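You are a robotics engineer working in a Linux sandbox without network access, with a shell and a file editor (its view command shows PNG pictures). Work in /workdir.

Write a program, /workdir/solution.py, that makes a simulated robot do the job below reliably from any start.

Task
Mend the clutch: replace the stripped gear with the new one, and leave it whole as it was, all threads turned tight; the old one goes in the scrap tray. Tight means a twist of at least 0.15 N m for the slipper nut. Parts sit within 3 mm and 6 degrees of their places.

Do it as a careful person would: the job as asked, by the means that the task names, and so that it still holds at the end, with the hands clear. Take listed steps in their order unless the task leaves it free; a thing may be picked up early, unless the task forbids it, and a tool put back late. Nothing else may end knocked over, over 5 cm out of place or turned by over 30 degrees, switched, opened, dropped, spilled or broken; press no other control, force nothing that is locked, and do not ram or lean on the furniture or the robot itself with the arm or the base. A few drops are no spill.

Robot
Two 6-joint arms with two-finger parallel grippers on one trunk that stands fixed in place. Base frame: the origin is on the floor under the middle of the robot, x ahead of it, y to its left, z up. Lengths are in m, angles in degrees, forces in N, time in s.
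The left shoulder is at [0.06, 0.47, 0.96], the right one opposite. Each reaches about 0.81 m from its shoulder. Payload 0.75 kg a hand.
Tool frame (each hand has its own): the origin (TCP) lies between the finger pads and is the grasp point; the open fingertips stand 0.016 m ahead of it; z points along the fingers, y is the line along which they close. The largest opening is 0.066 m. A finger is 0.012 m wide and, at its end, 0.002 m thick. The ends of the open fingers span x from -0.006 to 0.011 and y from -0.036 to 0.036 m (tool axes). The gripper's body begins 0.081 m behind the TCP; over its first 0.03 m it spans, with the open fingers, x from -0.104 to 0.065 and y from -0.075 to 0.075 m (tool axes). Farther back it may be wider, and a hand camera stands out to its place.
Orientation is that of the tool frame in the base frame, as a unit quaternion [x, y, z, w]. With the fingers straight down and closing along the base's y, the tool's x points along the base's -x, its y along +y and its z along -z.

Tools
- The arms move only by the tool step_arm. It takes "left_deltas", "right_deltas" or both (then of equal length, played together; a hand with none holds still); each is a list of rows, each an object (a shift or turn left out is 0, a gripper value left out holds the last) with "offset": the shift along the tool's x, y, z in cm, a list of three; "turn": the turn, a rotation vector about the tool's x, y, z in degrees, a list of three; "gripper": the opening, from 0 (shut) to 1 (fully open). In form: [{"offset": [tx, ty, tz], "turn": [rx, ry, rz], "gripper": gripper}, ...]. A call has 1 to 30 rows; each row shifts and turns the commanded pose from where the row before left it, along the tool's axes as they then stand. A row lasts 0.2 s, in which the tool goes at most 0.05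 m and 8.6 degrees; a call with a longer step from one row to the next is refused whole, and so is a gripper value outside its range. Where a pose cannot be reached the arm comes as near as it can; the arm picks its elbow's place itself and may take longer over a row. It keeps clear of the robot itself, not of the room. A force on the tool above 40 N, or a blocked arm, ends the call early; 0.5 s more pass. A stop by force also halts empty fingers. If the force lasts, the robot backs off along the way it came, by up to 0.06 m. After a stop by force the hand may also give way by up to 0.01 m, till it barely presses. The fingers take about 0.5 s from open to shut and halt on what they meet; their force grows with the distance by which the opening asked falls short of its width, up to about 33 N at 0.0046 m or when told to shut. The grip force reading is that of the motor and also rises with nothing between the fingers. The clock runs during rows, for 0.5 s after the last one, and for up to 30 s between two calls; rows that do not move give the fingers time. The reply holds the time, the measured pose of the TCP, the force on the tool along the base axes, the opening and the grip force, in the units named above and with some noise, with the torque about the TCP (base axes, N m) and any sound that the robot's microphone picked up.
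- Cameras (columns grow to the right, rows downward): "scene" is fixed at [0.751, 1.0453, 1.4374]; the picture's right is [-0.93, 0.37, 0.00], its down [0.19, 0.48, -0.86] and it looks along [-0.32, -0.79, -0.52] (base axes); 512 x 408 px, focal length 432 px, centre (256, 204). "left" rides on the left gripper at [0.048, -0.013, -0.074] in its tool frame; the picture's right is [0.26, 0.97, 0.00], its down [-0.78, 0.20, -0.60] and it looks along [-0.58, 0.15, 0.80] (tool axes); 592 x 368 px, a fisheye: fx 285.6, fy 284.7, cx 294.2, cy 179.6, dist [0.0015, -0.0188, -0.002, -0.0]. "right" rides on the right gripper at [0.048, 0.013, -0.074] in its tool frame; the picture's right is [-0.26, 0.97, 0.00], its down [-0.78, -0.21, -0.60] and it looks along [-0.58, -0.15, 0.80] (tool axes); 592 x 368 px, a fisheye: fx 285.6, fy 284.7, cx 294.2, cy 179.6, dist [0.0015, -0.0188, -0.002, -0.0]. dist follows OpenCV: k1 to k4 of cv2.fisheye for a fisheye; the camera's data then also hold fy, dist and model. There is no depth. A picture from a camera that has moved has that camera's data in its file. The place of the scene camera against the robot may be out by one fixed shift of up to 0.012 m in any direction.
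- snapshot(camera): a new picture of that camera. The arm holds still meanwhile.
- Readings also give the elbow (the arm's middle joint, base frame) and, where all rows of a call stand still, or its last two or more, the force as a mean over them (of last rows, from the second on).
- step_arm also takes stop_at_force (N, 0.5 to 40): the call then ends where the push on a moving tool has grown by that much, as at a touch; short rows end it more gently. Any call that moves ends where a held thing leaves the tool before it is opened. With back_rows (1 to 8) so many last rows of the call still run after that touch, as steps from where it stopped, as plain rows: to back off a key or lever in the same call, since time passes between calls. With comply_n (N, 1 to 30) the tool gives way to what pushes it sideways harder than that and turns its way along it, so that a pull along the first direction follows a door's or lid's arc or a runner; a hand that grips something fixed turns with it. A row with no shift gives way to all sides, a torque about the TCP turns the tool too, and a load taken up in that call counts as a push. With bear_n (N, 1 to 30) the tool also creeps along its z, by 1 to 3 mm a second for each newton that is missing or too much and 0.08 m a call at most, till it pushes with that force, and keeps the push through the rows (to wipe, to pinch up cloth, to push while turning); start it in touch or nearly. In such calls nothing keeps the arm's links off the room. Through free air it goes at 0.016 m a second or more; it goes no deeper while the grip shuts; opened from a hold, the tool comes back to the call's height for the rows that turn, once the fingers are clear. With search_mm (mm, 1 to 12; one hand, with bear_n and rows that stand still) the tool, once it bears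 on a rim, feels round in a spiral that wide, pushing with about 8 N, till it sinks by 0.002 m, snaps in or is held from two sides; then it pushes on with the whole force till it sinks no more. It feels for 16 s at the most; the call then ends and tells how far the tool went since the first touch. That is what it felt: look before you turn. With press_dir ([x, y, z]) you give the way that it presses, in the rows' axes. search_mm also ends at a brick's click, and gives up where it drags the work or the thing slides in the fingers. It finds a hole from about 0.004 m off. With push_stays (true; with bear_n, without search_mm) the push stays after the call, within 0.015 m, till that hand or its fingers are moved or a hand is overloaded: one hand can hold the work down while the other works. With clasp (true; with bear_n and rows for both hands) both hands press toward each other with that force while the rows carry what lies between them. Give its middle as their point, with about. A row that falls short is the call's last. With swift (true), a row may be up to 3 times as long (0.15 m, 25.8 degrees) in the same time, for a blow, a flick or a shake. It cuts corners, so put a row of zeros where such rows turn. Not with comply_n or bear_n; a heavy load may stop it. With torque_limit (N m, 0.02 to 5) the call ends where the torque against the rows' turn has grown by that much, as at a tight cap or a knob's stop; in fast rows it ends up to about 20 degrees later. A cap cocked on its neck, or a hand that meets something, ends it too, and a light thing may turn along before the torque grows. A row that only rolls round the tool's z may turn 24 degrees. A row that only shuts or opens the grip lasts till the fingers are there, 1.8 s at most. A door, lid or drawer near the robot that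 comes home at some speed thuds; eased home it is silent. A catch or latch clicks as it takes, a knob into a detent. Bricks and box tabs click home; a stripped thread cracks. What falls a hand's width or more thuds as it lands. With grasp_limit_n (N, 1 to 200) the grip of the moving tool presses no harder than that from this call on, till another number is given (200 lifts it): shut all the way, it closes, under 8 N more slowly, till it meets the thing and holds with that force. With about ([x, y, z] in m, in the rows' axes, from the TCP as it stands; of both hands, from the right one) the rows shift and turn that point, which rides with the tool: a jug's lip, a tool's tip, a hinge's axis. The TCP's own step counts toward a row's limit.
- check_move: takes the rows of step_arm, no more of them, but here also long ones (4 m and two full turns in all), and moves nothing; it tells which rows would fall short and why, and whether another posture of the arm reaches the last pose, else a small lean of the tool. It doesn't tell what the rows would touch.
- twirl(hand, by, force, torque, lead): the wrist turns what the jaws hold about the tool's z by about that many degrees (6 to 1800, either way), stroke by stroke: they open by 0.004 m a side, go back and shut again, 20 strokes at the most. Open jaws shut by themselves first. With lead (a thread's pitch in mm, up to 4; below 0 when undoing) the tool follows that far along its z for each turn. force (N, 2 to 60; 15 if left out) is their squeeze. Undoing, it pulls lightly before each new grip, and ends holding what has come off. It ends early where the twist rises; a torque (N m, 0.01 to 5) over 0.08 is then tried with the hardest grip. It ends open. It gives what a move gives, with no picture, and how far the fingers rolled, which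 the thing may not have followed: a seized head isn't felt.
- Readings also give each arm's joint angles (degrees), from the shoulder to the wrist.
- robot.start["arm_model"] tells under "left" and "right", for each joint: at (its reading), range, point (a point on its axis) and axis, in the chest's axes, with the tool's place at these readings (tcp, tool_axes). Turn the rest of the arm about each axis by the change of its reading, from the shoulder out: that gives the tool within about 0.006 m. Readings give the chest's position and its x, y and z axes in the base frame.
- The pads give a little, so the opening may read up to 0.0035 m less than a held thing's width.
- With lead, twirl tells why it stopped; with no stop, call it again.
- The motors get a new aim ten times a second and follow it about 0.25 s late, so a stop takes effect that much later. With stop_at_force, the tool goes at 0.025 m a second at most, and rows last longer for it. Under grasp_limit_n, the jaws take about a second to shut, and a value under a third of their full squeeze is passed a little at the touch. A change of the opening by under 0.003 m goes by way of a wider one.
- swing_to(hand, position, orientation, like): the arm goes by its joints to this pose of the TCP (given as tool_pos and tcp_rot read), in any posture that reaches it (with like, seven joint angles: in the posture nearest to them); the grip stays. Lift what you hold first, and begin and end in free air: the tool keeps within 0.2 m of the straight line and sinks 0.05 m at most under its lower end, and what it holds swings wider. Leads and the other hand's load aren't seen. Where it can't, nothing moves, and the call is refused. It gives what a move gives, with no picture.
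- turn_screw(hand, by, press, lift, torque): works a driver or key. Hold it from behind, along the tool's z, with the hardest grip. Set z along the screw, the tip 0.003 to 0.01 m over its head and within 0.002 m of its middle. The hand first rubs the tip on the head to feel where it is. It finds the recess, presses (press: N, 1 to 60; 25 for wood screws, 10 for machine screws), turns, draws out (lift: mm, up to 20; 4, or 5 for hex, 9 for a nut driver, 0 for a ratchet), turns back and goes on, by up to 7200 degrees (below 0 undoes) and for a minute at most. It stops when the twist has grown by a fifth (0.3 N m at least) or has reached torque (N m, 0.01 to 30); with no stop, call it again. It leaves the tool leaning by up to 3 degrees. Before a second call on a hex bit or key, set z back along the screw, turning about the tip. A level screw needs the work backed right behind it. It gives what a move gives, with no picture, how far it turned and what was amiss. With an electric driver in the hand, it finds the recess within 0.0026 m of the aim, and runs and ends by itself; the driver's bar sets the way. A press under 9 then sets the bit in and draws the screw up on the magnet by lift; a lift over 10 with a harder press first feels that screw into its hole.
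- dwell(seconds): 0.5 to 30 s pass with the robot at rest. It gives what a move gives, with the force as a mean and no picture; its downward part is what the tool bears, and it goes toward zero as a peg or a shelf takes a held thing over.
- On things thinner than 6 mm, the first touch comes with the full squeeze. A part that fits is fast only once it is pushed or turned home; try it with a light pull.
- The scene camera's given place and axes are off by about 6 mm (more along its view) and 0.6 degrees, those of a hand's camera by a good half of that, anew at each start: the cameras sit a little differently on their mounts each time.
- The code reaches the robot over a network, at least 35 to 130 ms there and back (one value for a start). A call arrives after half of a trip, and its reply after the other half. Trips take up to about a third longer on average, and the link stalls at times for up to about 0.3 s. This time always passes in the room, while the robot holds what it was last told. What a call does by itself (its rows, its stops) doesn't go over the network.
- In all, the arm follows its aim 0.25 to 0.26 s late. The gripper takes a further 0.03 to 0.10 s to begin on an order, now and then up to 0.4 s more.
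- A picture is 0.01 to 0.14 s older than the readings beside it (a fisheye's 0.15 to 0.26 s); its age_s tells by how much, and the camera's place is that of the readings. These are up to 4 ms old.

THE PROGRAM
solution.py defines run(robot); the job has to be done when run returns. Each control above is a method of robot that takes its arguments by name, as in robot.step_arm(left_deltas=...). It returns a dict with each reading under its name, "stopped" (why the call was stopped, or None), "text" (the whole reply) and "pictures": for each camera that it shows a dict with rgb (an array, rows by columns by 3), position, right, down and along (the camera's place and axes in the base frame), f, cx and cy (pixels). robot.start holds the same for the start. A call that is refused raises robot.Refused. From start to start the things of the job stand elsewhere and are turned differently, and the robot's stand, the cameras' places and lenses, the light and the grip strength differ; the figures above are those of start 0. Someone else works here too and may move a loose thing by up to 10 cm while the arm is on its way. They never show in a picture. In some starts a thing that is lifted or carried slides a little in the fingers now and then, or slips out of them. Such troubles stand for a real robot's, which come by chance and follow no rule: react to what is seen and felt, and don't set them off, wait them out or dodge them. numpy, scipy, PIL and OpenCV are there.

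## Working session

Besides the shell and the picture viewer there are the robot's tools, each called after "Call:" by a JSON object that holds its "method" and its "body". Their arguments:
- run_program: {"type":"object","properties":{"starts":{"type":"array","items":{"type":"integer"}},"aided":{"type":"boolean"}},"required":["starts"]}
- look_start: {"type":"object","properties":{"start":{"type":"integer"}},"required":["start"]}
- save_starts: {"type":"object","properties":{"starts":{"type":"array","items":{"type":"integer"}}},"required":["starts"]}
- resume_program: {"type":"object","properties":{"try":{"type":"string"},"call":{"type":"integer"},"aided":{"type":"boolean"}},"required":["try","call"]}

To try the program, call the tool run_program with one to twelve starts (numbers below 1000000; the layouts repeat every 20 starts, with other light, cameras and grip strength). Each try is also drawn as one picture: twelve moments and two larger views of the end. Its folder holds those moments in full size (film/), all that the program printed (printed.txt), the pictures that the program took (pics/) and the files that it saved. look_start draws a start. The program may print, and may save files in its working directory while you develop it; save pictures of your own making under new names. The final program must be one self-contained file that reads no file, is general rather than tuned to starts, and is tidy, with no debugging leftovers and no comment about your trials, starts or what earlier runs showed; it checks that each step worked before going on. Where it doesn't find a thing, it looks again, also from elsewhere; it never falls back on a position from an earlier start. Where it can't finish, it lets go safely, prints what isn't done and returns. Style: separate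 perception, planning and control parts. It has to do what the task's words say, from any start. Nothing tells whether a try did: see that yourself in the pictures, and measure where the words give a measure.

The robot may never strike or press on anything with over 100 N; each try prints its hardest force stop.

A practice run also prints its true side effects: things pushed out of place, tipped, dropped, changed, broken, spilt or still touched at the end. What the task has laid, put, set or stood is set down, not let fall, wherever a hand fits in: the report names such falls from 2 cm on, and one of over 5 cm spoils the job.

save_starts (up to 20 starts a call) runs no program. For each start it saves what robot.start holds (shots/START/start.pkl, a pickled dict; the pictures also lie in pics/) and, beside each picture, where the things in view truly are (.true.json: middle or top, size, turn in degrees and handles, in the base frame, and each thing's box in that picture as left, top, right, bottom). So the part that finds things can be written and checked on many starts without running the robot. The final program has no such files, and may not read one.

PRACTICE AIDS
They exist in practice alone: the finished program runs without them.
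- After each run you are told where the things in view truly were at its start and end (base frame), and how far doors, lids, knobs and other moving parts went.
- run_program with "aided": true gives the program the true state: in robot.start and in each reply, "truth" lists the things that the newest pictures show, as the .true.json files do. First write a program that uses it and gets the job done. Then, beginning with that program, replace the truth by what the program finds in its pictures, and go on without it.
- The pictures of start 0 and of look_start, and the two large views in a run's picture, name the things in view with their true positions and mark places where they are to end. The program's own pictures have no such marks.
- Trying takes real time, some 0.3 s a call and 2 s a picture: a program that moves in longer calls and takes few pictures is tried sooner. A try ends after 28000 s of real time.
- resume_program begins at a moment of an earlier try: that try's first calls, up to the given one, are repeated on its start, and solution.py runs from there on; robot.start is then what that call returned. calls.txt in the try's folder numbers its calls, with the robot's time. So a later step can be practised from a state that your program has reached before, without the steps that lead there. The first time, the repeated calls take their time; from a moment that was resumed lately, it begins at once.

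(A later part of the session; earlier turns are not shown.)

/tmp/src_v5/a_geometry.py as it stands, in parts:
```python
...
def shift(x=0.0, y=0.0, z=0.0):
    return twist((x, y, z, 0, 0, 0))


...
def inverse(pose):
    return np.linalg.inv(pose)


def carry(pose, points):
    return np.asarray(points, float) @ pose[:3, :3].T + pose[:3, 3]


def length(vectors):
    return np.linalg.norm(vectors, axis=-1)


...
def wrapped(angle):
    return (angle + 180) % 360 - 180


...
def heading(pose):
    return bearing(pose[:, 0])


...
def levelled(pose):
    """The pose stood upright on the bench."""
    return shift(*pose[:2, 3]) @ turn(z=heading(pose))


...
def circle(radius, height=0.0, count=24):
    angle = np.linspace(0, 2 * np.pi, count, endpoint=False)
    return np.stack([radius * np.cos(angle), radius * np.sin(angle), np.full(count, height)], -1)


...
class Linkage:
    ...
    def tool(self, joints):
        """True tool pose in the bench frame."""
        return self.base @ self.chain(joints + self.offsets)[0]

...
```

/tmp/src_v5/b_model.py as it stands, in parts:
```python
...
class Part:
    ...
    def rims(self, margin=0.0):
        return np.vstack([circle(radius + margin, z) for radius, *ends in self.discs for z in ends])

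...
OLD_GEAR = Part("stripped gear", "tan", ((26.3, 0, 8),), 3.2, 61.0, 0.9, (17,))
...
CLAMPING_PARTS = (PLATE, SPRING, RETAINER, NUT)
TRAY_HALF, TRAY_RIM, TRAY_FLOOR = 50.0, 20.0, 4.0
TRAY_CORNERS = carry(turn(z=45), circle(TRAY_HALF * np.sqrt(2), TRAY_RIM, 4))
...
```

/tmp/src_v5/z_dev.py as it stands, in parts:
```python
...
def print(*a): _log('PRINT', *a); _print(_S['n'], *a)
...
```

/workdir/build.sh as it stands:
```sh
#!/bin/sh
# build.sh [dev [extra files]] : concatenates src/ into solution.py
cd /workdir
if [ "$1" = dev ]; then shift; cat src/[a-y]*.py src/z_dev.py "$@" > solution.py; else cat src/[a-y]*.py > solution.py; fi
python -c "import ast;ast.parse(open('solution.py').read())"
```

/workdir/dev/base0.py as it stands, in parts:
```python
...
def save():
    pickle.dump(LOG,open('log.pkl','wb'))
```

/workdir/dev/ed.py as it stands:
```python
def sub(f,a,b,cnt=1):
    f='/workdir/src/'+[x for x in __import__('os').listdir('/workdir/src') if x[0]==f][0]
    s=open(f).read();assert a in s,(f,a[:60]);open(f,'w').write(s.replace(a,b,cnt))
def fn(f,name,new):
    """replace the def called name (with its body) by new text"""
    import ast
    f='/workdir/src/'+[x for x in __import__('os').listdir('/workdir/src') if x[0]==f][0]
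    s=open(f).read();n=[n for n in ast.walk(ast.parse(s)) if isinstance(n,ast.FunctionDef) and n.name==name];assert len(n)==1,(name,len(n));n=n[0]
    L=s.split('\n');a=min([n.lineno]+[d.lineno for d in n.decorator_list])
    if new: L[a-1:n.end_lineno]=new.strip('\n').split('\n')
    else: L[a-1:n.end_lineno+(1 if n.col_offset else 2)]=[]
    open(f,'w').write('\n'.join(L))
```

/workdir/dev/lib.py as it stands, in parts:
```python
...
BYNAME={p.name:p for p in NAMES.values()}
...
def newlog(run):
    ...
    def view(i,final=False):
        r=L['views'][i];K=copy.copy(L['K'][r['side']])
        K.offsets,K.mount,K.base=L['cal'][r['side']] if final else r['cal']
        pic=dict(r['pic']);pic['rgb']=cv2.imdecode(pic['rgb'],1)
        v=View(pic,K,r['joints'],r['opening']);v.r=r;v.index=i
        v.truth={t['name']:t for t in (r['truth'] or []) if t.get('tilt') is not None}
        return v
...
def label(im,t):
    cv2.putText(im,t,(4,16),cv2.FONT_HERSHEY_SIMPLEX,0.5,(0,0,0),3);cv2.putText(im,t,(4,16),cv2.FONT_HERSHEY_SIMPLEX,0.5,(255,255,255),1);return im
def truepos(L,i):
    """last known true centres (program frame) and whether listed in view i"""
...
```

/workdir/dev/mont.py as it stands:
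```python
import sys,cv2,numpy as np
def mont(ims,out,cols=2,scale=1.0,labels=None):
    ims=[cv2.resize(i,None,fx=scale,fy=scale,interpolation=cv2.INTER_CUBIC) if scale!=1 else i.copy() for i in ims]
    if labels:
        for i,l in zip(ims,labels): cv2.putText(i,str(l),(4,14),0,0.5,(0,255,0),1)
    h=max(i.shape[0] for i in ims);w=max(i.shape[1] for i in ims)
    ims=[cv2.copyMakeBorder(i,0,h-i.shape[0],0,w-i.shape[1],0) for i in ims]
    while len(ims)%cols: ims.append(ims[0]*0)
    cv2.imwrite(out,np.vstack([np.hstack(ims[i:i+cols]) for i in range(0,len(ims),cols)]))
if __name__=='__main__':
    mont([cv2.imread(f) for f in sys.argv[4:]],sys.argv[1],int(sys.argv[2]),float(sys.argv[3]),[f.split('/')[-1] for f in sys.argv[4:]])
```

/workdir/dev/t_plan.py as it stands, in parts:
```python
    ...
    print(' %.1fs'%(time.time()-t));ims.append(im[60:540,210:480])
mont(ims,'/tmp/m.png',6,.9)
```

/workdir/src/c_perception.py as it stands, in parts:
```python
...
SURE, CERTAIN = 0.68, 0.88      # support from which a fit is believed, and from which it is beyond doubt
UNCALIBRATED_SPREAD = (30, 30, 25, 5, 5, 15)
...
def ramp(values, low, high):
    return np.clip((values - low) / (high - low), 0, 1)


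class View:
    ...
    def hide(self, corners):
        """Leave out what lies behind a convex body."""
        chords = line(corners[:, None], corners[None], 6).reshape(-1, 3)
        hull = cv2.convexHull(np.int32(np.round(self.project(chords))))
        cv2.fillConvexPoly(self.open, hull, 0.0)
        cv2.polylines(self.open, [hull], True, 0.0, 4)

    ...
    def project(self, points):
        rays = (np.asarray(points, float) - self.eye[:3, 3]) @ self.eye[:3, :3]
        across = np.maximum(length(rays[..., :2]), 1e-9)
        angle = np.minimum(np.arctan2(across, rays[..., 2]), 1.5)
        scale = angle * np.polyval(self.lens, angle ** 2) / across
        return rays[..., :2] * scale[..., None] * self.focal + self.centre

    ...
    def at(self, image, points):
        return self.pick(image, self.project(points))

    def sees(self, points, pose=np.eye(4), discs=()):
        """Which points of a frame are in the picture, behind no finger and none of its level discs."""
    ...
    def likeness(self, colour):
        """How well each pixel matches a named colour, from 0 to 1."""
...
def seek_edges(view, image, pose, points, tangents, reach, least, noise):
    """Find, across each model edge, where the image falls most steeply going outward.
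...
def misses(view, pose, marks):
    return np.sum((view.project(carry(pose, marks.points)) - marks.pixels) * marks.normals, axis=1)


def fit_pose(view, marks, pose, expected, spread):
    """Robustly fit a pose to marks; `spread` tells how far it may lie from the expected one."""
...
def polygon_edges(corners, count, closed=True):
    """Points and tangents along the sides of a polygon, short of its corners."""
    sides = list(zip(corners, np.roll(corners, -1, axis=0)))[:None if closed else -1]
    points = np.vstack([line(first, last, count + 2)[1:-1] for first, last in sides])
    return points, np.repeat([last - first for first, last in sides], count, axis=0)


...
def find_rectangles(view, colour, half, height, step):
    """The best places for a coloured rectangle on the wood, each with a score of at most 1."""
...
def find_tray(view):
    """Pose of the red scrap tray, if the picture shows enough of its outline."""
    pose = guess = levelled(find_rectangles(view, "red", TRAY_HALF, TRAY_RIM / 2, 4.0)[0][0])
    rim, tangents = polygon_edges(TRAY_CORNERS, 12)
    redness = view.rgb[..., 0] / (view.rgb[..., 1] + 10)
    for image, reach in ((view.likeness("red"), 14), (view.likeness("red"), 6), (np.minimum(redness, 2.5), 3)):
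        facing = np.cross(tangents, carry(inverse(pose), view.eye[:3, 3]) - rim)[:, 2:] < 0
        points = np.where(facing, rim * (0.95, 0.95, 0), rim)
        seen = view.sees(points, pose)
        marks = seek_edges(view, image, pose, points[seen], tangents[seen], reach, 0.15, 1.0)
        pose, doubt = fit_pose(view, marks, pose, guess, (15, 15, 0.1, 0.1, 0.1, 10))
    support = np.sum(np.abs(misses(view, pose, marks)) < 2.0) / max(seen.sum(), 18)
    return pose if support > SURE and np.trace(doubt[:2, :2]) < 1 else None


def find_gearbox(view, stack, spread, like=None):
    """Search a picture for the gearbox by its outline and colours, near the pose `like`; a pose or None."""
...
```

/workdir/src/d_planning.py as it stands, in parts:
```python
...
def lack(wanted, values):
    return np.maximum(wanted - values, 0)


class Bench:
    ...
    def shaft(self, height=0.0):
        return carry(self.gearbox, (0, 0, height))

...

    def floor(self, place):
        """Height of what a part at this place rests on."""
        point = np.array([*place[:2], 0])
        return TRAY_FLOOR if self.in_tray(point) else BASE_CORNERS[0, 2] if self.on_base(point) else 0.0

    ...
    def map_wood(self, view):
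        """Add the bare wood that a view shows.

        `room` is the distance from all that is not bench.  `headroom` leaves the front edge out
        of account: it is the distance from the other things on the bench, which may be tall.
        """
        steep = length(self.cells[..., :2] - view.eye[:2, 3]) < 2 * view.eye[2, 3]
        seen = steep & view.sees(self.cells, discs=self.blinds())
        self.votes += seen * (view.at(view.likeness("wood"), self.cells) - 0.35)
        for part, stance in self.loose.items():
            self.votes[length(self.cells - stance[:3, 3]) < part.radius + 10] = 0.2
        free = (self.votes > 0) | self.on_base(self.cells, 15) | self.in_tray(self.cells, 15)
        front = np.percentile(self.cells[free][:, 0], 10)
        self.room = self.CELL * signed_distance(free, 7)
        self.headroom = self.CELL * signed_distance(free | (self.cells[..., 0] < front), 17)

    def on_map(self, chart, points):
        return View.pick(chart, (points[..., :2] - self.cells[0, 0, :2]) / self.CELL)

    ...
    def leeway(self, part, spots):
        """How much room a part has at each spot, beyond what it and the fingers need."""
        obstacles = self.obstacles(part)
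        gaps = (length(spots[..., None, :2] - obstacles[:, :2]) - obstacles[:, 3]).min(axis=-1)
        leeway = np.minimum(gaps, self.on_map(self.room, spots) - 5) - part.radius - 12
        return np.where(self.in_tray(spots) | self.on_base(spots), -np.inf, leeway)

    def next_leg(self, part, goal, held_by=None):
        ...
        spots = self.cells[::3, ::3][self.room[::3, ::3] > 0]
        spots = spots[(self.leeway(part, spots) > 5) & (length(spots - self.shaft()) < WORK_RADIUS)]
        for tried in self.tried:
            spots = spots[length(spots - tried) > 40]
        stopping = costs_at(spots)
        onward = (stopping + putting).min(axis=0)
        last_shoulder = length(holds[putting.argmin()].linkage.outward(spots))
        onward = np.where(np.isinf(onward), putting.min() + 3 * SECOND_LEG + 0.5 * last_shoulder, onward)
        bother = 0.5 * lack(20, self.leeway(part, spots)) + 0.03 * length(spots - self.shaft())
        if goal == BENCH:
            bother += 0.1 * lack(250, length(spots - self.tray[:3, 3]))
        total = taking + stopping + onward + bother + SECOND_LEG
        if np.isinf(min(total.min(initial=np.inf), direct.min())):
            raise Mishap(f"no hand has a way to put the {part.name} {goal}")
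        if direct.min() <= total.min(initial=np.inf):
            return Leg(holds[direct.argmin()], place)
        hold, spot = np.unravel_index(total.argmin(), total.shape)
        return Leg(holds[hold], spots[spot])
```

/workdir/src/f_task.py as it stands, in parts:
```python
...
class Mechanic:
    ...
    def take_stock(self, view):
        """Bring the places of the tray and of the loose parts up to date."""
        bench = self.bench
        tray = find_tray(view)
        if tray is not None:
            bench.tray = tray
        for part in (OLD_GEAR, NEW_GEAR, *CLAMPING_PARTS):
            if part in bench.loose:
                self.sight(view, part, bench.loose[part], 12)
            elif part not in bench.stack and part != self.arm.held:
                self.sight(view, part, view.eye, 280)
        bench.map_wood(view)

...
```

```bash
cd /workdir && cat > dev/t_tray2.py <<'E'
import sys;sys.path.insert(0,'/workdir/dev')
from lib import *
ims=[]
for run,i in [('020_start64',1),('020_start79',27),('022_start101',22),('022_start81',25),('022_start94',22),('022_start99',7),('020_start75',8),('020_start75',7),('021_start88',8)]:
    L=newlog(run);v=L['view'](i,True);r=v.r
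    if r['held']: v.hide(carry(v.tool@r['in_hand'],BYNAME[r['held']].rims(2.0)))
    p=find_tray(v);im=np.uint8(v.rgb[...,::-1]).copy()
    R=find_rectangles(v,"red",TRAY_HALF,TRAY_RIM/2,4.0)
    for q,c in ((levelled(R[0][0]),(255,0,0)),(p,(0,255,0))):
        if q is not None:
            for u in v.project(carry(q,polygon_edges(TRAY_CORNERS,12)[0])): cv2.circle(im,np.int32(u),2,c,-1)
    ims.append(label(im,'%s %d %s'%(run,i,np.array([s for _,s in R[:3]]))))
mont(ims,'/tmp/m.png',3,.75)
E
python3 dev/t_tray2.py
```

```text
(no output)
```

View /tmp/m.png

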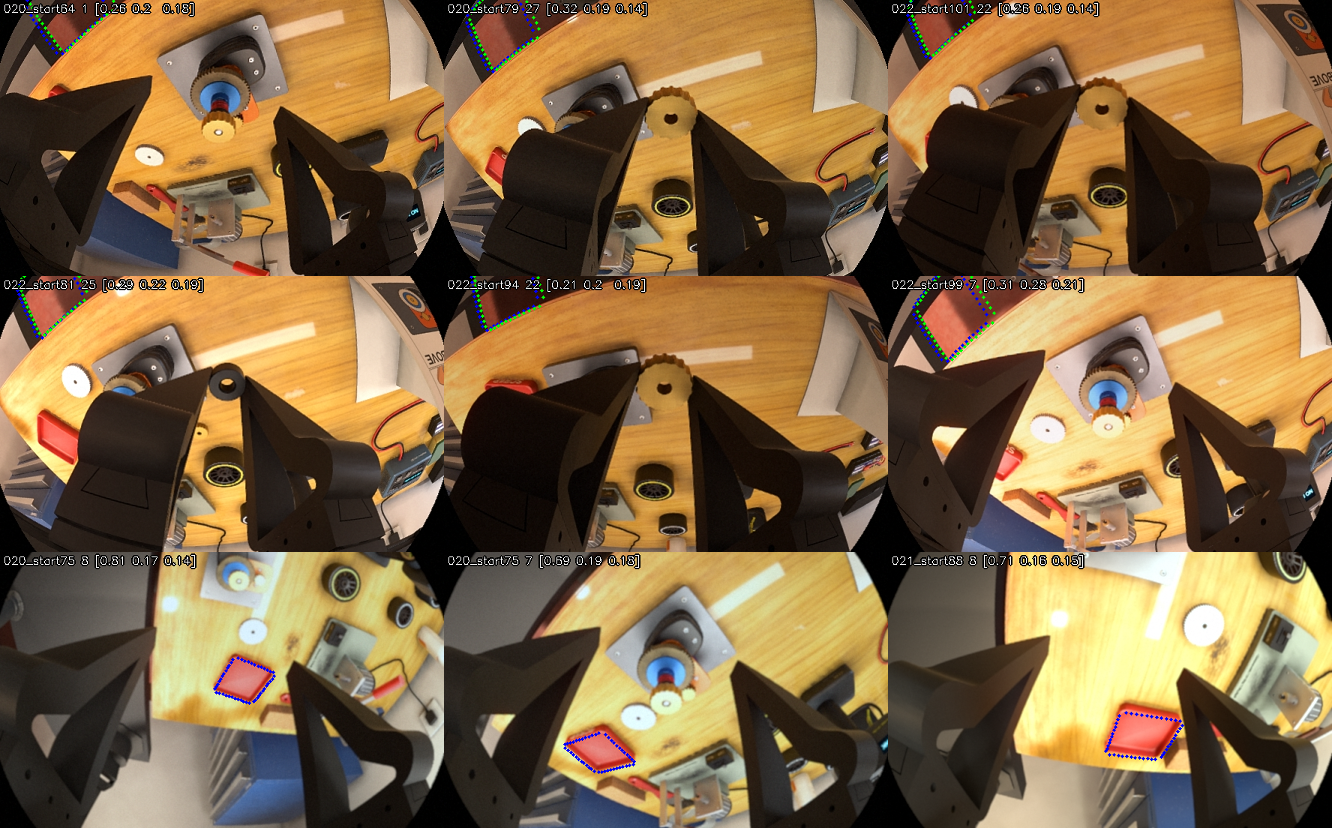

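```bash
cd /workdir && cat > dev/t_tray3.py <<'E'
import sys;sys.path.insert(0,'/workdir/dev')
from lib import *
from multiprocessing import Pool
def ft(view,mode):
    g,score=find_rectangles(view, "red", TRAY_HALF, TRAY_RIM / 2, 4.0)[0]
    out=[]
    for last,least in ((np.minimum(view.rgb[..., 0] / (view.rgb[..., 1] + 10),2.5),.15),(-view.rgb[...,1]/(view.rgb[...,0]+10),.04),(np.clip(-view.rgb[...,1]/(view.rgb[...,0]+10),-.8,-.4),.04)):
        pose = guess = levelled(g)
        rim, tangents = polygon_edges(TRAY_CORNERS, 12)
        for image, reach,l in ((view.likeness("red"), 14,.15), (view.likeness("red"), 6,.15), (last, 3,least)):
            facing = np.cross(tangents, carry(inverse(pose), view.eye[:3, 3]) - rim)[:, 2:] < 0
            points = np.where(facing, rim * (0.95, 0.95, 0), rim)
            seen = view.sees(points, pose)
            marks = seek_edges(view, image, pose, points[seen], tangents[seen], reach, l, 1.0)
            pose, doubt = fit_pose(view, marks, pose, guess, (15, 15, 0.1, 0.1, 0.1, 10))
        m=misses(view, pose, marks)
        out.append((pose,np.sum(np.abs(m) < 2.0) / max(seen.sum(), 18),np.trace(doubt[:2, :2]),np.median(m) if len(m) else 0))
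    return score,out
def one(run):
    out=[]
    try: L=newlog(run)
    except Exception: return out
    truepos(L,3)
    T=next((carry(L['G'],np.array(t.get('centre',t.get('top')))*1000-L['sh']) for v in L['views'] for t in v['truth'] or [] if t['name']=='scrap tray'),None)
    for i,r in enumerate(L['views'][:70]):
        if i and (r['where'].startswith('survey') or r['where'].endswith('set_down') or r['where'].endswith('search')):
            v=L['view'](i,True)
            if r['held']: v.hide(carry(v.tool@r['in_hand'],BYNAME[r['held']].rims(2.0)))
            score,o=ft(v,0)
            vis=v.sees(carry(shift(*T[:2]),circle(55,10))).mean()
            out.append([int(run.split('start')[1]),i,vis,score,length((v.tool[:3,3]-T)[:2])<80 and bool(r['held'])]+[x for p,*a in o for x in (length((p[:3,3]-T)[:2]),*a)])
    return out
runs=[os.path.basename(d) for d in sorted(glob.glob('/workdir/runs/02[012]_*'))]
with Pool(2) as P: R=np.array(sum(P.map(one,runs,1),[]))
np.save('/tmp/tray.npy',R)
for k in range(3):
    e,s,d,m=R[:,5+4*k:9+4*k].T;ok=(s>SURE)&(d<1);g=ok&(e<25)
    print(k,'good',g.sum(),'false',(ok&~g).sum(),'false score max',R[ok&~g,3].max(),'missed',((R[:,2]>.9)&~g).sum(),'err',np.percentile(e[g],[50,95,100]),'score',np.percentile(R[g,3],[0,1,5,25,50]),'bias',np.percentile(m[g],[1,50,99]),'over',R[:,4].sum(),(g&(R[:,4]>0)).sum(),np.sort(R[g&(R[:,4]>0),3])[:5])
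e,s,d,m=R[:,5:9].T
print(R[(R[:,2]>.9)&~((s>SURE)&(d<1))])
E
time python3 dev/t_tray3.py
```

```text
0 good 310 false 18 false score max 0.41377878189086914 missed 10 err [ 2.    4.21 10.67] score [0.24 0.27 0.33 0.4  0.5 ] bias [-0.19  0.49  1.52] over 35.0 33 [0.24 0.24 0.27 0.32 0.35]
1 good 311 false 18 false score max 0.41377878189086914 missed 13 err [ 2.27  4.46 10.38] score [0.24 0.28 0.33 0.4  0.5 ] bias [-0.27  0.53  1.5 ] over 35.0 31 [0.24 0.27 0.32 0.35 0.36]
2 good 327 false 17 false score max 0.41377878189086914 missed 2 err [ 1.91  4.67 10.09] score [0.26 0.29 0.33 0.4  0.51] bias [-0.6   0.18  0.91] over 35.0 31 [0.27 0.32 0.35 0.36 0.36]
[[67.    2.    1.    0.69  0.    2.39  0.67  0.51  0.85  2.53  0.67  0.51  0.92  5.01  1.    0.43  0.78]
 [75.    1.    1.    0.66  0.    8.12  0.44  0.7   0.76  5.53  0.48  0.75  0.93  5.36  0.52  0.75  1.01]
 [75.    7.    1.    0.69  0.    8.03  0.48  0.66  1.19  7.23  0.56  0.66  1.14  7.18  0.6   0.64  0.92]
 [75.    8.    1.    0.81  0.    0.48  0.62  0.49  1.78  1.74  0.98  0.42  1.32  1.63  1.    0.37  0.95]
 [75.   10.    1.    0.84  0.    1.04  0.58  0.51  1.44  1.2   0.79  0.44  1.25  1.49  0.96  0.39  1.07]
 [78.   12.    1.    0.72  0.    2.48  0.58  0.43  1.57  1.84  0.54  0.48  1.14  3.66  0.85  0.32  0.92]
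 [67.    2.    1.    0.69  0.    2.27  0.62  0.52  0.85  2.17  0.65  0.52  0.8   5.02  1.    0.43  0.77]
 [88.    3.    1.    0.67  0.    1.23  0.62  0.42  1.42  0.85  0.88  0.4   1.46  0.45  0.98  0.34  0.7 ]
 [88.    8.    1.    0.71  0.    0.77  0.67  0.29  1.12  1.01  0.74  0.29  0.9   1.39  0.98  0.25  0.77]
 [98.   12.    1.    0.73  0.    2.61  0.58  0.44  1.08  1.78  0.6   0.39  0.97  2.14  0.85  0.3   0.73]]
real	1m25.648s
user	2m42.969s
sys	0m1.671s
```

```bash
cd /workdir && python3 - <<'E'
import sys;sys.path.insert(0,'/workdir/dev')
from ed import *
sub('c','''    redness = view.rgb[..., 0] / (view.rgb[..., 1] + 10)
    for image, reach in ((view.likeness("red"), 14), (view.likeness("red"), 6), (np.minimum(redness, 2.5), 3)):''','''    redness = ramp(view.rgb[..., 1] / (view.rgb[..., 0] + 10), 0.8, 0.4)
    for image, reach, least in ((view.likeness("red"), 14, 0.15), (view.likeness("red"), 6, 0.15), (redness, 3, 0.08)):''')
sub('c','tangents[seen], reach, 0.15, 1.0)','tangents[seen], reach, least, 1.0)')
sub('d','''    def floor(self, place):''','''    def behind_edge(self, point):
        """Whether bare wood has been seen nearer to the robot than a point."""
        return np.sum(self.cells[self.votes > 0, 0] < point[0]) > 40

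    def floor(self, place):''')
sub('f','''        if tray is not None:
            bench.tray = tray''','''        if tray is not None and bench.behind_edge(tray[:3, 3]):
            bench.tray = tray''')
E
python3 dev/t_plan.py 022_start99 020_start75 021_start88 022_start81 022_start110 022_start118 | cut -c1-330
```

```text
022_start99 [411. 151.] tray [  47 -270] new [  47 -125] 6.3s
  white l10 [  -5 -125] y-48 c3  brass l0 [-20 115] y-36 c0  black l0 [ 40 115] y-24 c0  red l0 [100  70] y-24 c0  blue l0 [-35 175] y-24 c0  tan l20 [  85 -155] y-48 c6  tan r20 [  47 -270] y-24 c12 0.2s
020_start75 [321. 115.] tray [  81 -221] new [  69 -110] 4.9s
  brass l0 [-35 115] y-48 c0  black l0 [ 25 115] y-36 c0  red l0 [100  70] y-36 c0  blue l0 [ 85 130] y-36 c0  tan l30 [  81 -221] y-60 c21 0.2s
021_start88 [319. 115.] tray [ 102 -280] new [121 -93] 4.8s
  white l30 [  10 -140] y-60 c9  brass l0 [-65 -95] y-72 c0  black l0 [100  70] y-36 c0  red l0 [-80  25] y-60 c0  blue l0 [115 -20] y-96 c2  tan l0 [ -65 -170] y-72 c0  tan r0 [ 102 -280] y132 c4 0.2s
022_start81 [414. 146.] tray [  38 -251] new [ -34 -109] 4.0s
  brass l0 [115  25] y-36 c0  black l0 [-20 115] y-36 c0  red l0 [ 40 115] y-24 c0  blue l0 [100  85] y-24 c0  tan l40 [  38 -251] y-84 c33 0.2s
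022_start110 [366. 109.] tray [   7 -240] new [ 126 -201] 5.7s
  white l40 [ -50 -140] y-108 c14  brass l0 [115  55] y-36 c0  black l0 [115  -5] y-72 c1  red l0 [-80  10] y-48 c0  blue l0 [-80 -65] y-36 c1  tan l30 [   7 -240] y-72 c21 0.2s
022_start118 [362.  60.] tray [  54 -231] new [ -60 -178] 5.2s
  white l20 [130  40] y-48 c6  brass l0 [-65  85] y-84 c1  black l0 [85 85] y-72 c2  red l0 [-80  10] y-48 c1  blue l0 [-65 -95] y-60 c0  tan l20 [  10 -125] y-48 c6  tan r0 [  54 -231] y60 c1 0.1s
```

View /tmp/m.png

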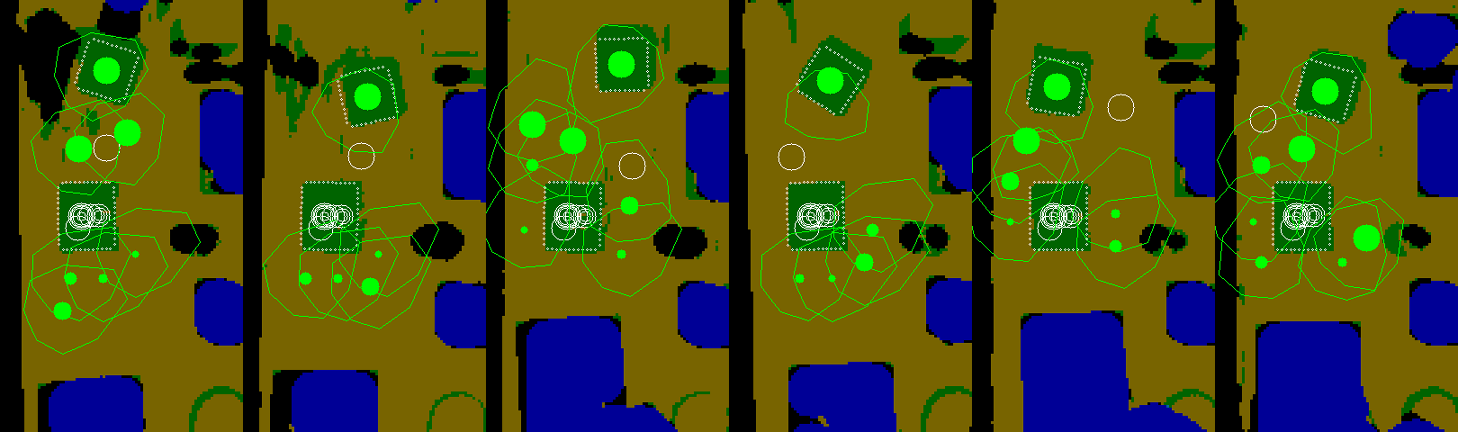

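```bash
cd /workdir && python3 - <<'E'
import sys;sys.path.insert(0,'/workdir/dev')
from ed import *
sub('d','''(view.at(view.likeness("wood"), self.cells) - 0.35)''','''(view.at(view.likeness("wood") - 0.5 * view.likeness("black"), self.cells) - 0.3)''')
sub('d','''        bother = 0.5 * lack(20, self.leeway(part, spots)) + 0.03 * length(spots - self.shaft())
''','''        bother = (0.5 * lack(20, self.leeway(part, spots)) + 0.1 * lack(80, self.on_map(self.room, spots))
                  + 0.03 * length(spots - self.shaft()))
''')
E
R=$(python3 -c "
import glob,os
d={}
for r in sorted(glob.glob('runs/02[012]_*')):
    if os.path.exists(r+'/log.pkl'): d[int(r.split('start')[1])%20]=r[5:]
print(' '.join(d[k] for k in sorted(d)))"); sed -i "s#mont(ims,'/tmp/m.png',6,.9)#mont(ims,'/tmp/m.png',7,.72)#" dev/t_plan.py; python3 dev/t_plan.py $R | sed -E 's/ +/ /g; s/\[ /[/g; s/ y-?[0-9]+//g' | cut -c1-260
```

```text
021_start80 [318. 164.] tray [-26 -282] new [89 -169] 3.8s
 white l10 [-5 -125] c3 brass l0 [85 85] c0 black l0 [85 -95] c0 red l0 [100 -35] c1 blue l0 [-65 100] c2 tan l20 [-26 -282] c10 0.2s
022_start81 [414. 146.] tray [38 -251] new [-34 -109] 4.0s
 brass l0 [-20 115] c0 black l0 [40 115] c0 red l0 [85 100] c0 blue l0 [115 55] c0 tan l40 [38 -251] c33 0.2s
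021_start82 [330. 158.] tray [-29 -274] new [-27 -152] 5.2s
 brass l0 [-5 115] c0 black l0 [55 115] c0 red l0 [100 70] c0 blue l0 [115 -35] c2 tan l20 [-29 -274] c14 0.2s
022_start103 [370. 103.] tray [-48 -261] new [81 -195] 4.9s
 white r0 [-35 -125] c0 brass l0 [100 85] c1 black l0 [-80 25] c0 red l0 [100 -20] c1 blue l0 [115 25] c2 tan l30 [-48 -261] c21 0.2s
020_start64 [367. 211.] tray [-28 -262] new [107 -188] 5.2s
 white l20 [25 -125] c6 brass l0 [85 100] c1 black l0 [-5 100] c1 red l0 [-65 100] c0 blue l0 [100 40] c1 tan l10 [-28 -262] c5 0.1s
020_start45 [327. 166.] tray [-28 -294] new [74 -115] 4.0s
 brass l0 [10 115] c0 black l0 [85 100] c0 red l0 [-50 100] c0 blue l0 [115 -35] c1 tan l20 [-28 -294] c10 0.1s
021_start86 [320. 167.] tray [94 -259] new [18 -141] 4.5s
 brass l0 [100 70] c1 black l0 [-65 -95] c0 red l0 [-80 25] c0 blue l0 [100 10] c2 tan l30 [94 -259] c21 0.3s
021_start67 [436. 213.] tray [79 -216] new [123 -82] 5.1s
 white l30 [-20 -125] c9 brass l0 [-20 115] c0 black l0 [40 115] c0 red l0 [85 100] c0 blue l0 [100 55] c0 tan l30 [79 -216] c21 0.1s
021_start88 [319. 115.] tray [102 -280] new [121 -93] 4.2s
 white l30 [10 -140] c9 brass l0 [-65 -95] c0 black l0 [100 70] c0 red l0 [100 -20] c1 blue l0 [-65 -155] c0 tan l10 [100 -110] c3 tan r10 [102 -280] c4 0.2s
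022_start129 [343. 62.] tray [-18 -261] new [130 -91] 6.7s
 white l30 [85 115] c9 brass l0 [-20 115] c0 black l0 [25 145] c0 red l0 [25 100] c0 blue l0 [-65 160] c0 tan l10 [-5 -125] c3 tan r0 [-18 -261] c1 0.1s
022_start110 [366. 109.] tray [7 -240] new [126 -201] 5.9s
 white l40 [-50 -140] c14 brass l0 [115 -20] c1 black l0 [115 55] c0 red l0 [-80 10] c0 blue l0 [-80 70] c2 tan l30 [7 -240] c21 0.3s
022_start111 [367. 113.] tray [11 -286] new [-29 -158] 5.5s
 white l10 [-20 -125] c3 brass l0 [85 100] c0 black l0 [-35 100] c0 red l0 [10 100] c0 blue l0 [115 -20] c1 tan l20 [55 -170] c6 tan r0 [11 -286] c0 0.3s
021_start92 [364. 163.] tray [-15 -189] new [106 -112] 5.4s
 white l20 [85 115] c8 brass l0 [-20 100] c0 black l0 [100 55] c0 red l0 [25 100] c1 blue l0 [115 -5] c3 tan l10 [-15 -189] c4 0.1s
021_start73 [363. 158.] tray [-2 -207] new [114 -210] 5.7s
 white l30 [100 100] c10 brass l0 [-5 115] c1 black l0 [40 100] c0 red l0 [100 25] c0 blue l0 [-65 115] c0 tan l10 [-2 -207] c3 0.1s
022_start94 [363. 256.] tray [11 -143] new [125 -65] 5.9s
 brass l0 [-20 115] c0 black l0 [40 115] c0 red l0 [85 100] c0 blue l0 [-35 175] c0 tan l0 [11 -143] c0 0.2s
020_start75 [321. 115.] tray [81 -221] new [69 -110] 4.8s
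 brass l0 [-35 115] c0 black l0 [25 115] c0 red l0 [70 100] c0 blue l0 [70 160] c1 tan l30 [81 -221] c21 0.2s
022_start96 [325. 162.] tray [-34 -220] new [76 -193] 6.0s
 white l10 [-20 130] c3 brass l0 [55 115] c0 black l0 [40 175] c0 red l0 [100 70] c0 blue l0 [115 -5] c3 tan l10 [-34 -220] c4 0.1s
022_start117 [370. 112.] tray [1 -308] new [-19 -145] 7.3s
 white l10 [-20 -125] c3 brass l0 [25 115] c0 black l0 [-35 115] c0 red l0 [85 100] c0 blue l0 [70 145] c1 tan l20 [55 -170] c6 tan r0 [1 -308] c14 0.2s
022_start98 [363. 59.] tray [54 -232] new [-60 -179] 4.7s
 white l20 [115 55] c6 brass l0 [-65 85] c1 black l0 [-80 25] c0 red l0 [-80 -65] c0 blue l0 [-50 -95] c0 tan l20 [25 -125] c6 tan r0 [54 -232] c1 0.1s
022_start99 [411. 151.] tray [47 -270] new [47 -125] 5.4s
 white l10 [25 130] c3 brass l0 [100 85] c0 black l0 [-35 160] c0 red l0 [-50 100] c0 blue l0 [115 -5] c2 tan l0 [-20 -125] c0 tan r10 [47 -270] c6 0.1s
```

View /tmp/m.png

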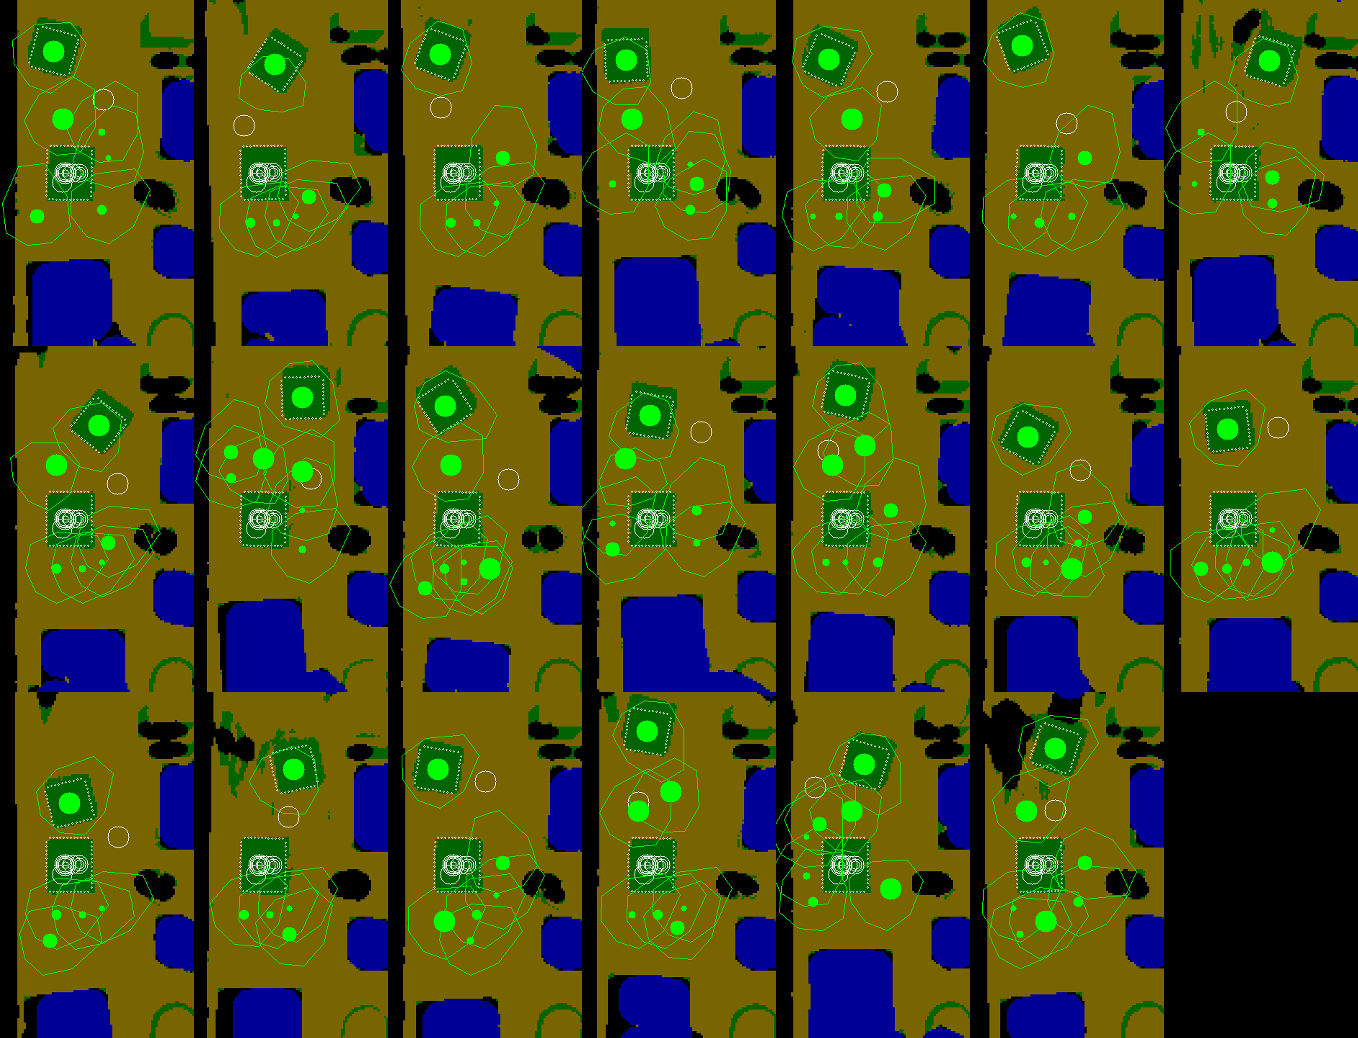

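```bash
cd /workdir && cat > dev/t_gb.py <<'E'
import sys;sys.path.insert(0,'/workdir/dev')
from lib import *
from multiprocessing import Pool
def one(run):
    try: L=newlog(run)
    except Exception: return []
    G=next(v['gearbox'] for v in L['views'] if v['gearbox'] is not None);o=[]
    for i,r in enumerate(L['views']):
        if r['where']=='survey':
            g=find_gearbox(L['view'](i),[OLD_GEAR,*CLAMPING_PARTS],UNCALIBRATED_SPREAD)
            o.append((run[9:],i,None if g is None else (int(length((g-G)[:2,3])),int(wrapped(heading(g)-heading(G))))))
    return o
with Pool(2) as P: R=sum(P.map(one,[os.path.basename(d) for d in sorted(glob.glob('/workdir/runs/02*_*'))],1),[])
print(len(R),[r for r in R if r[2] is None or r[2][0]>70 or abs(r[2][1])>12])
E
python3 dev/t_gb.py; ./build.sh dev
```

```text
35 []
```

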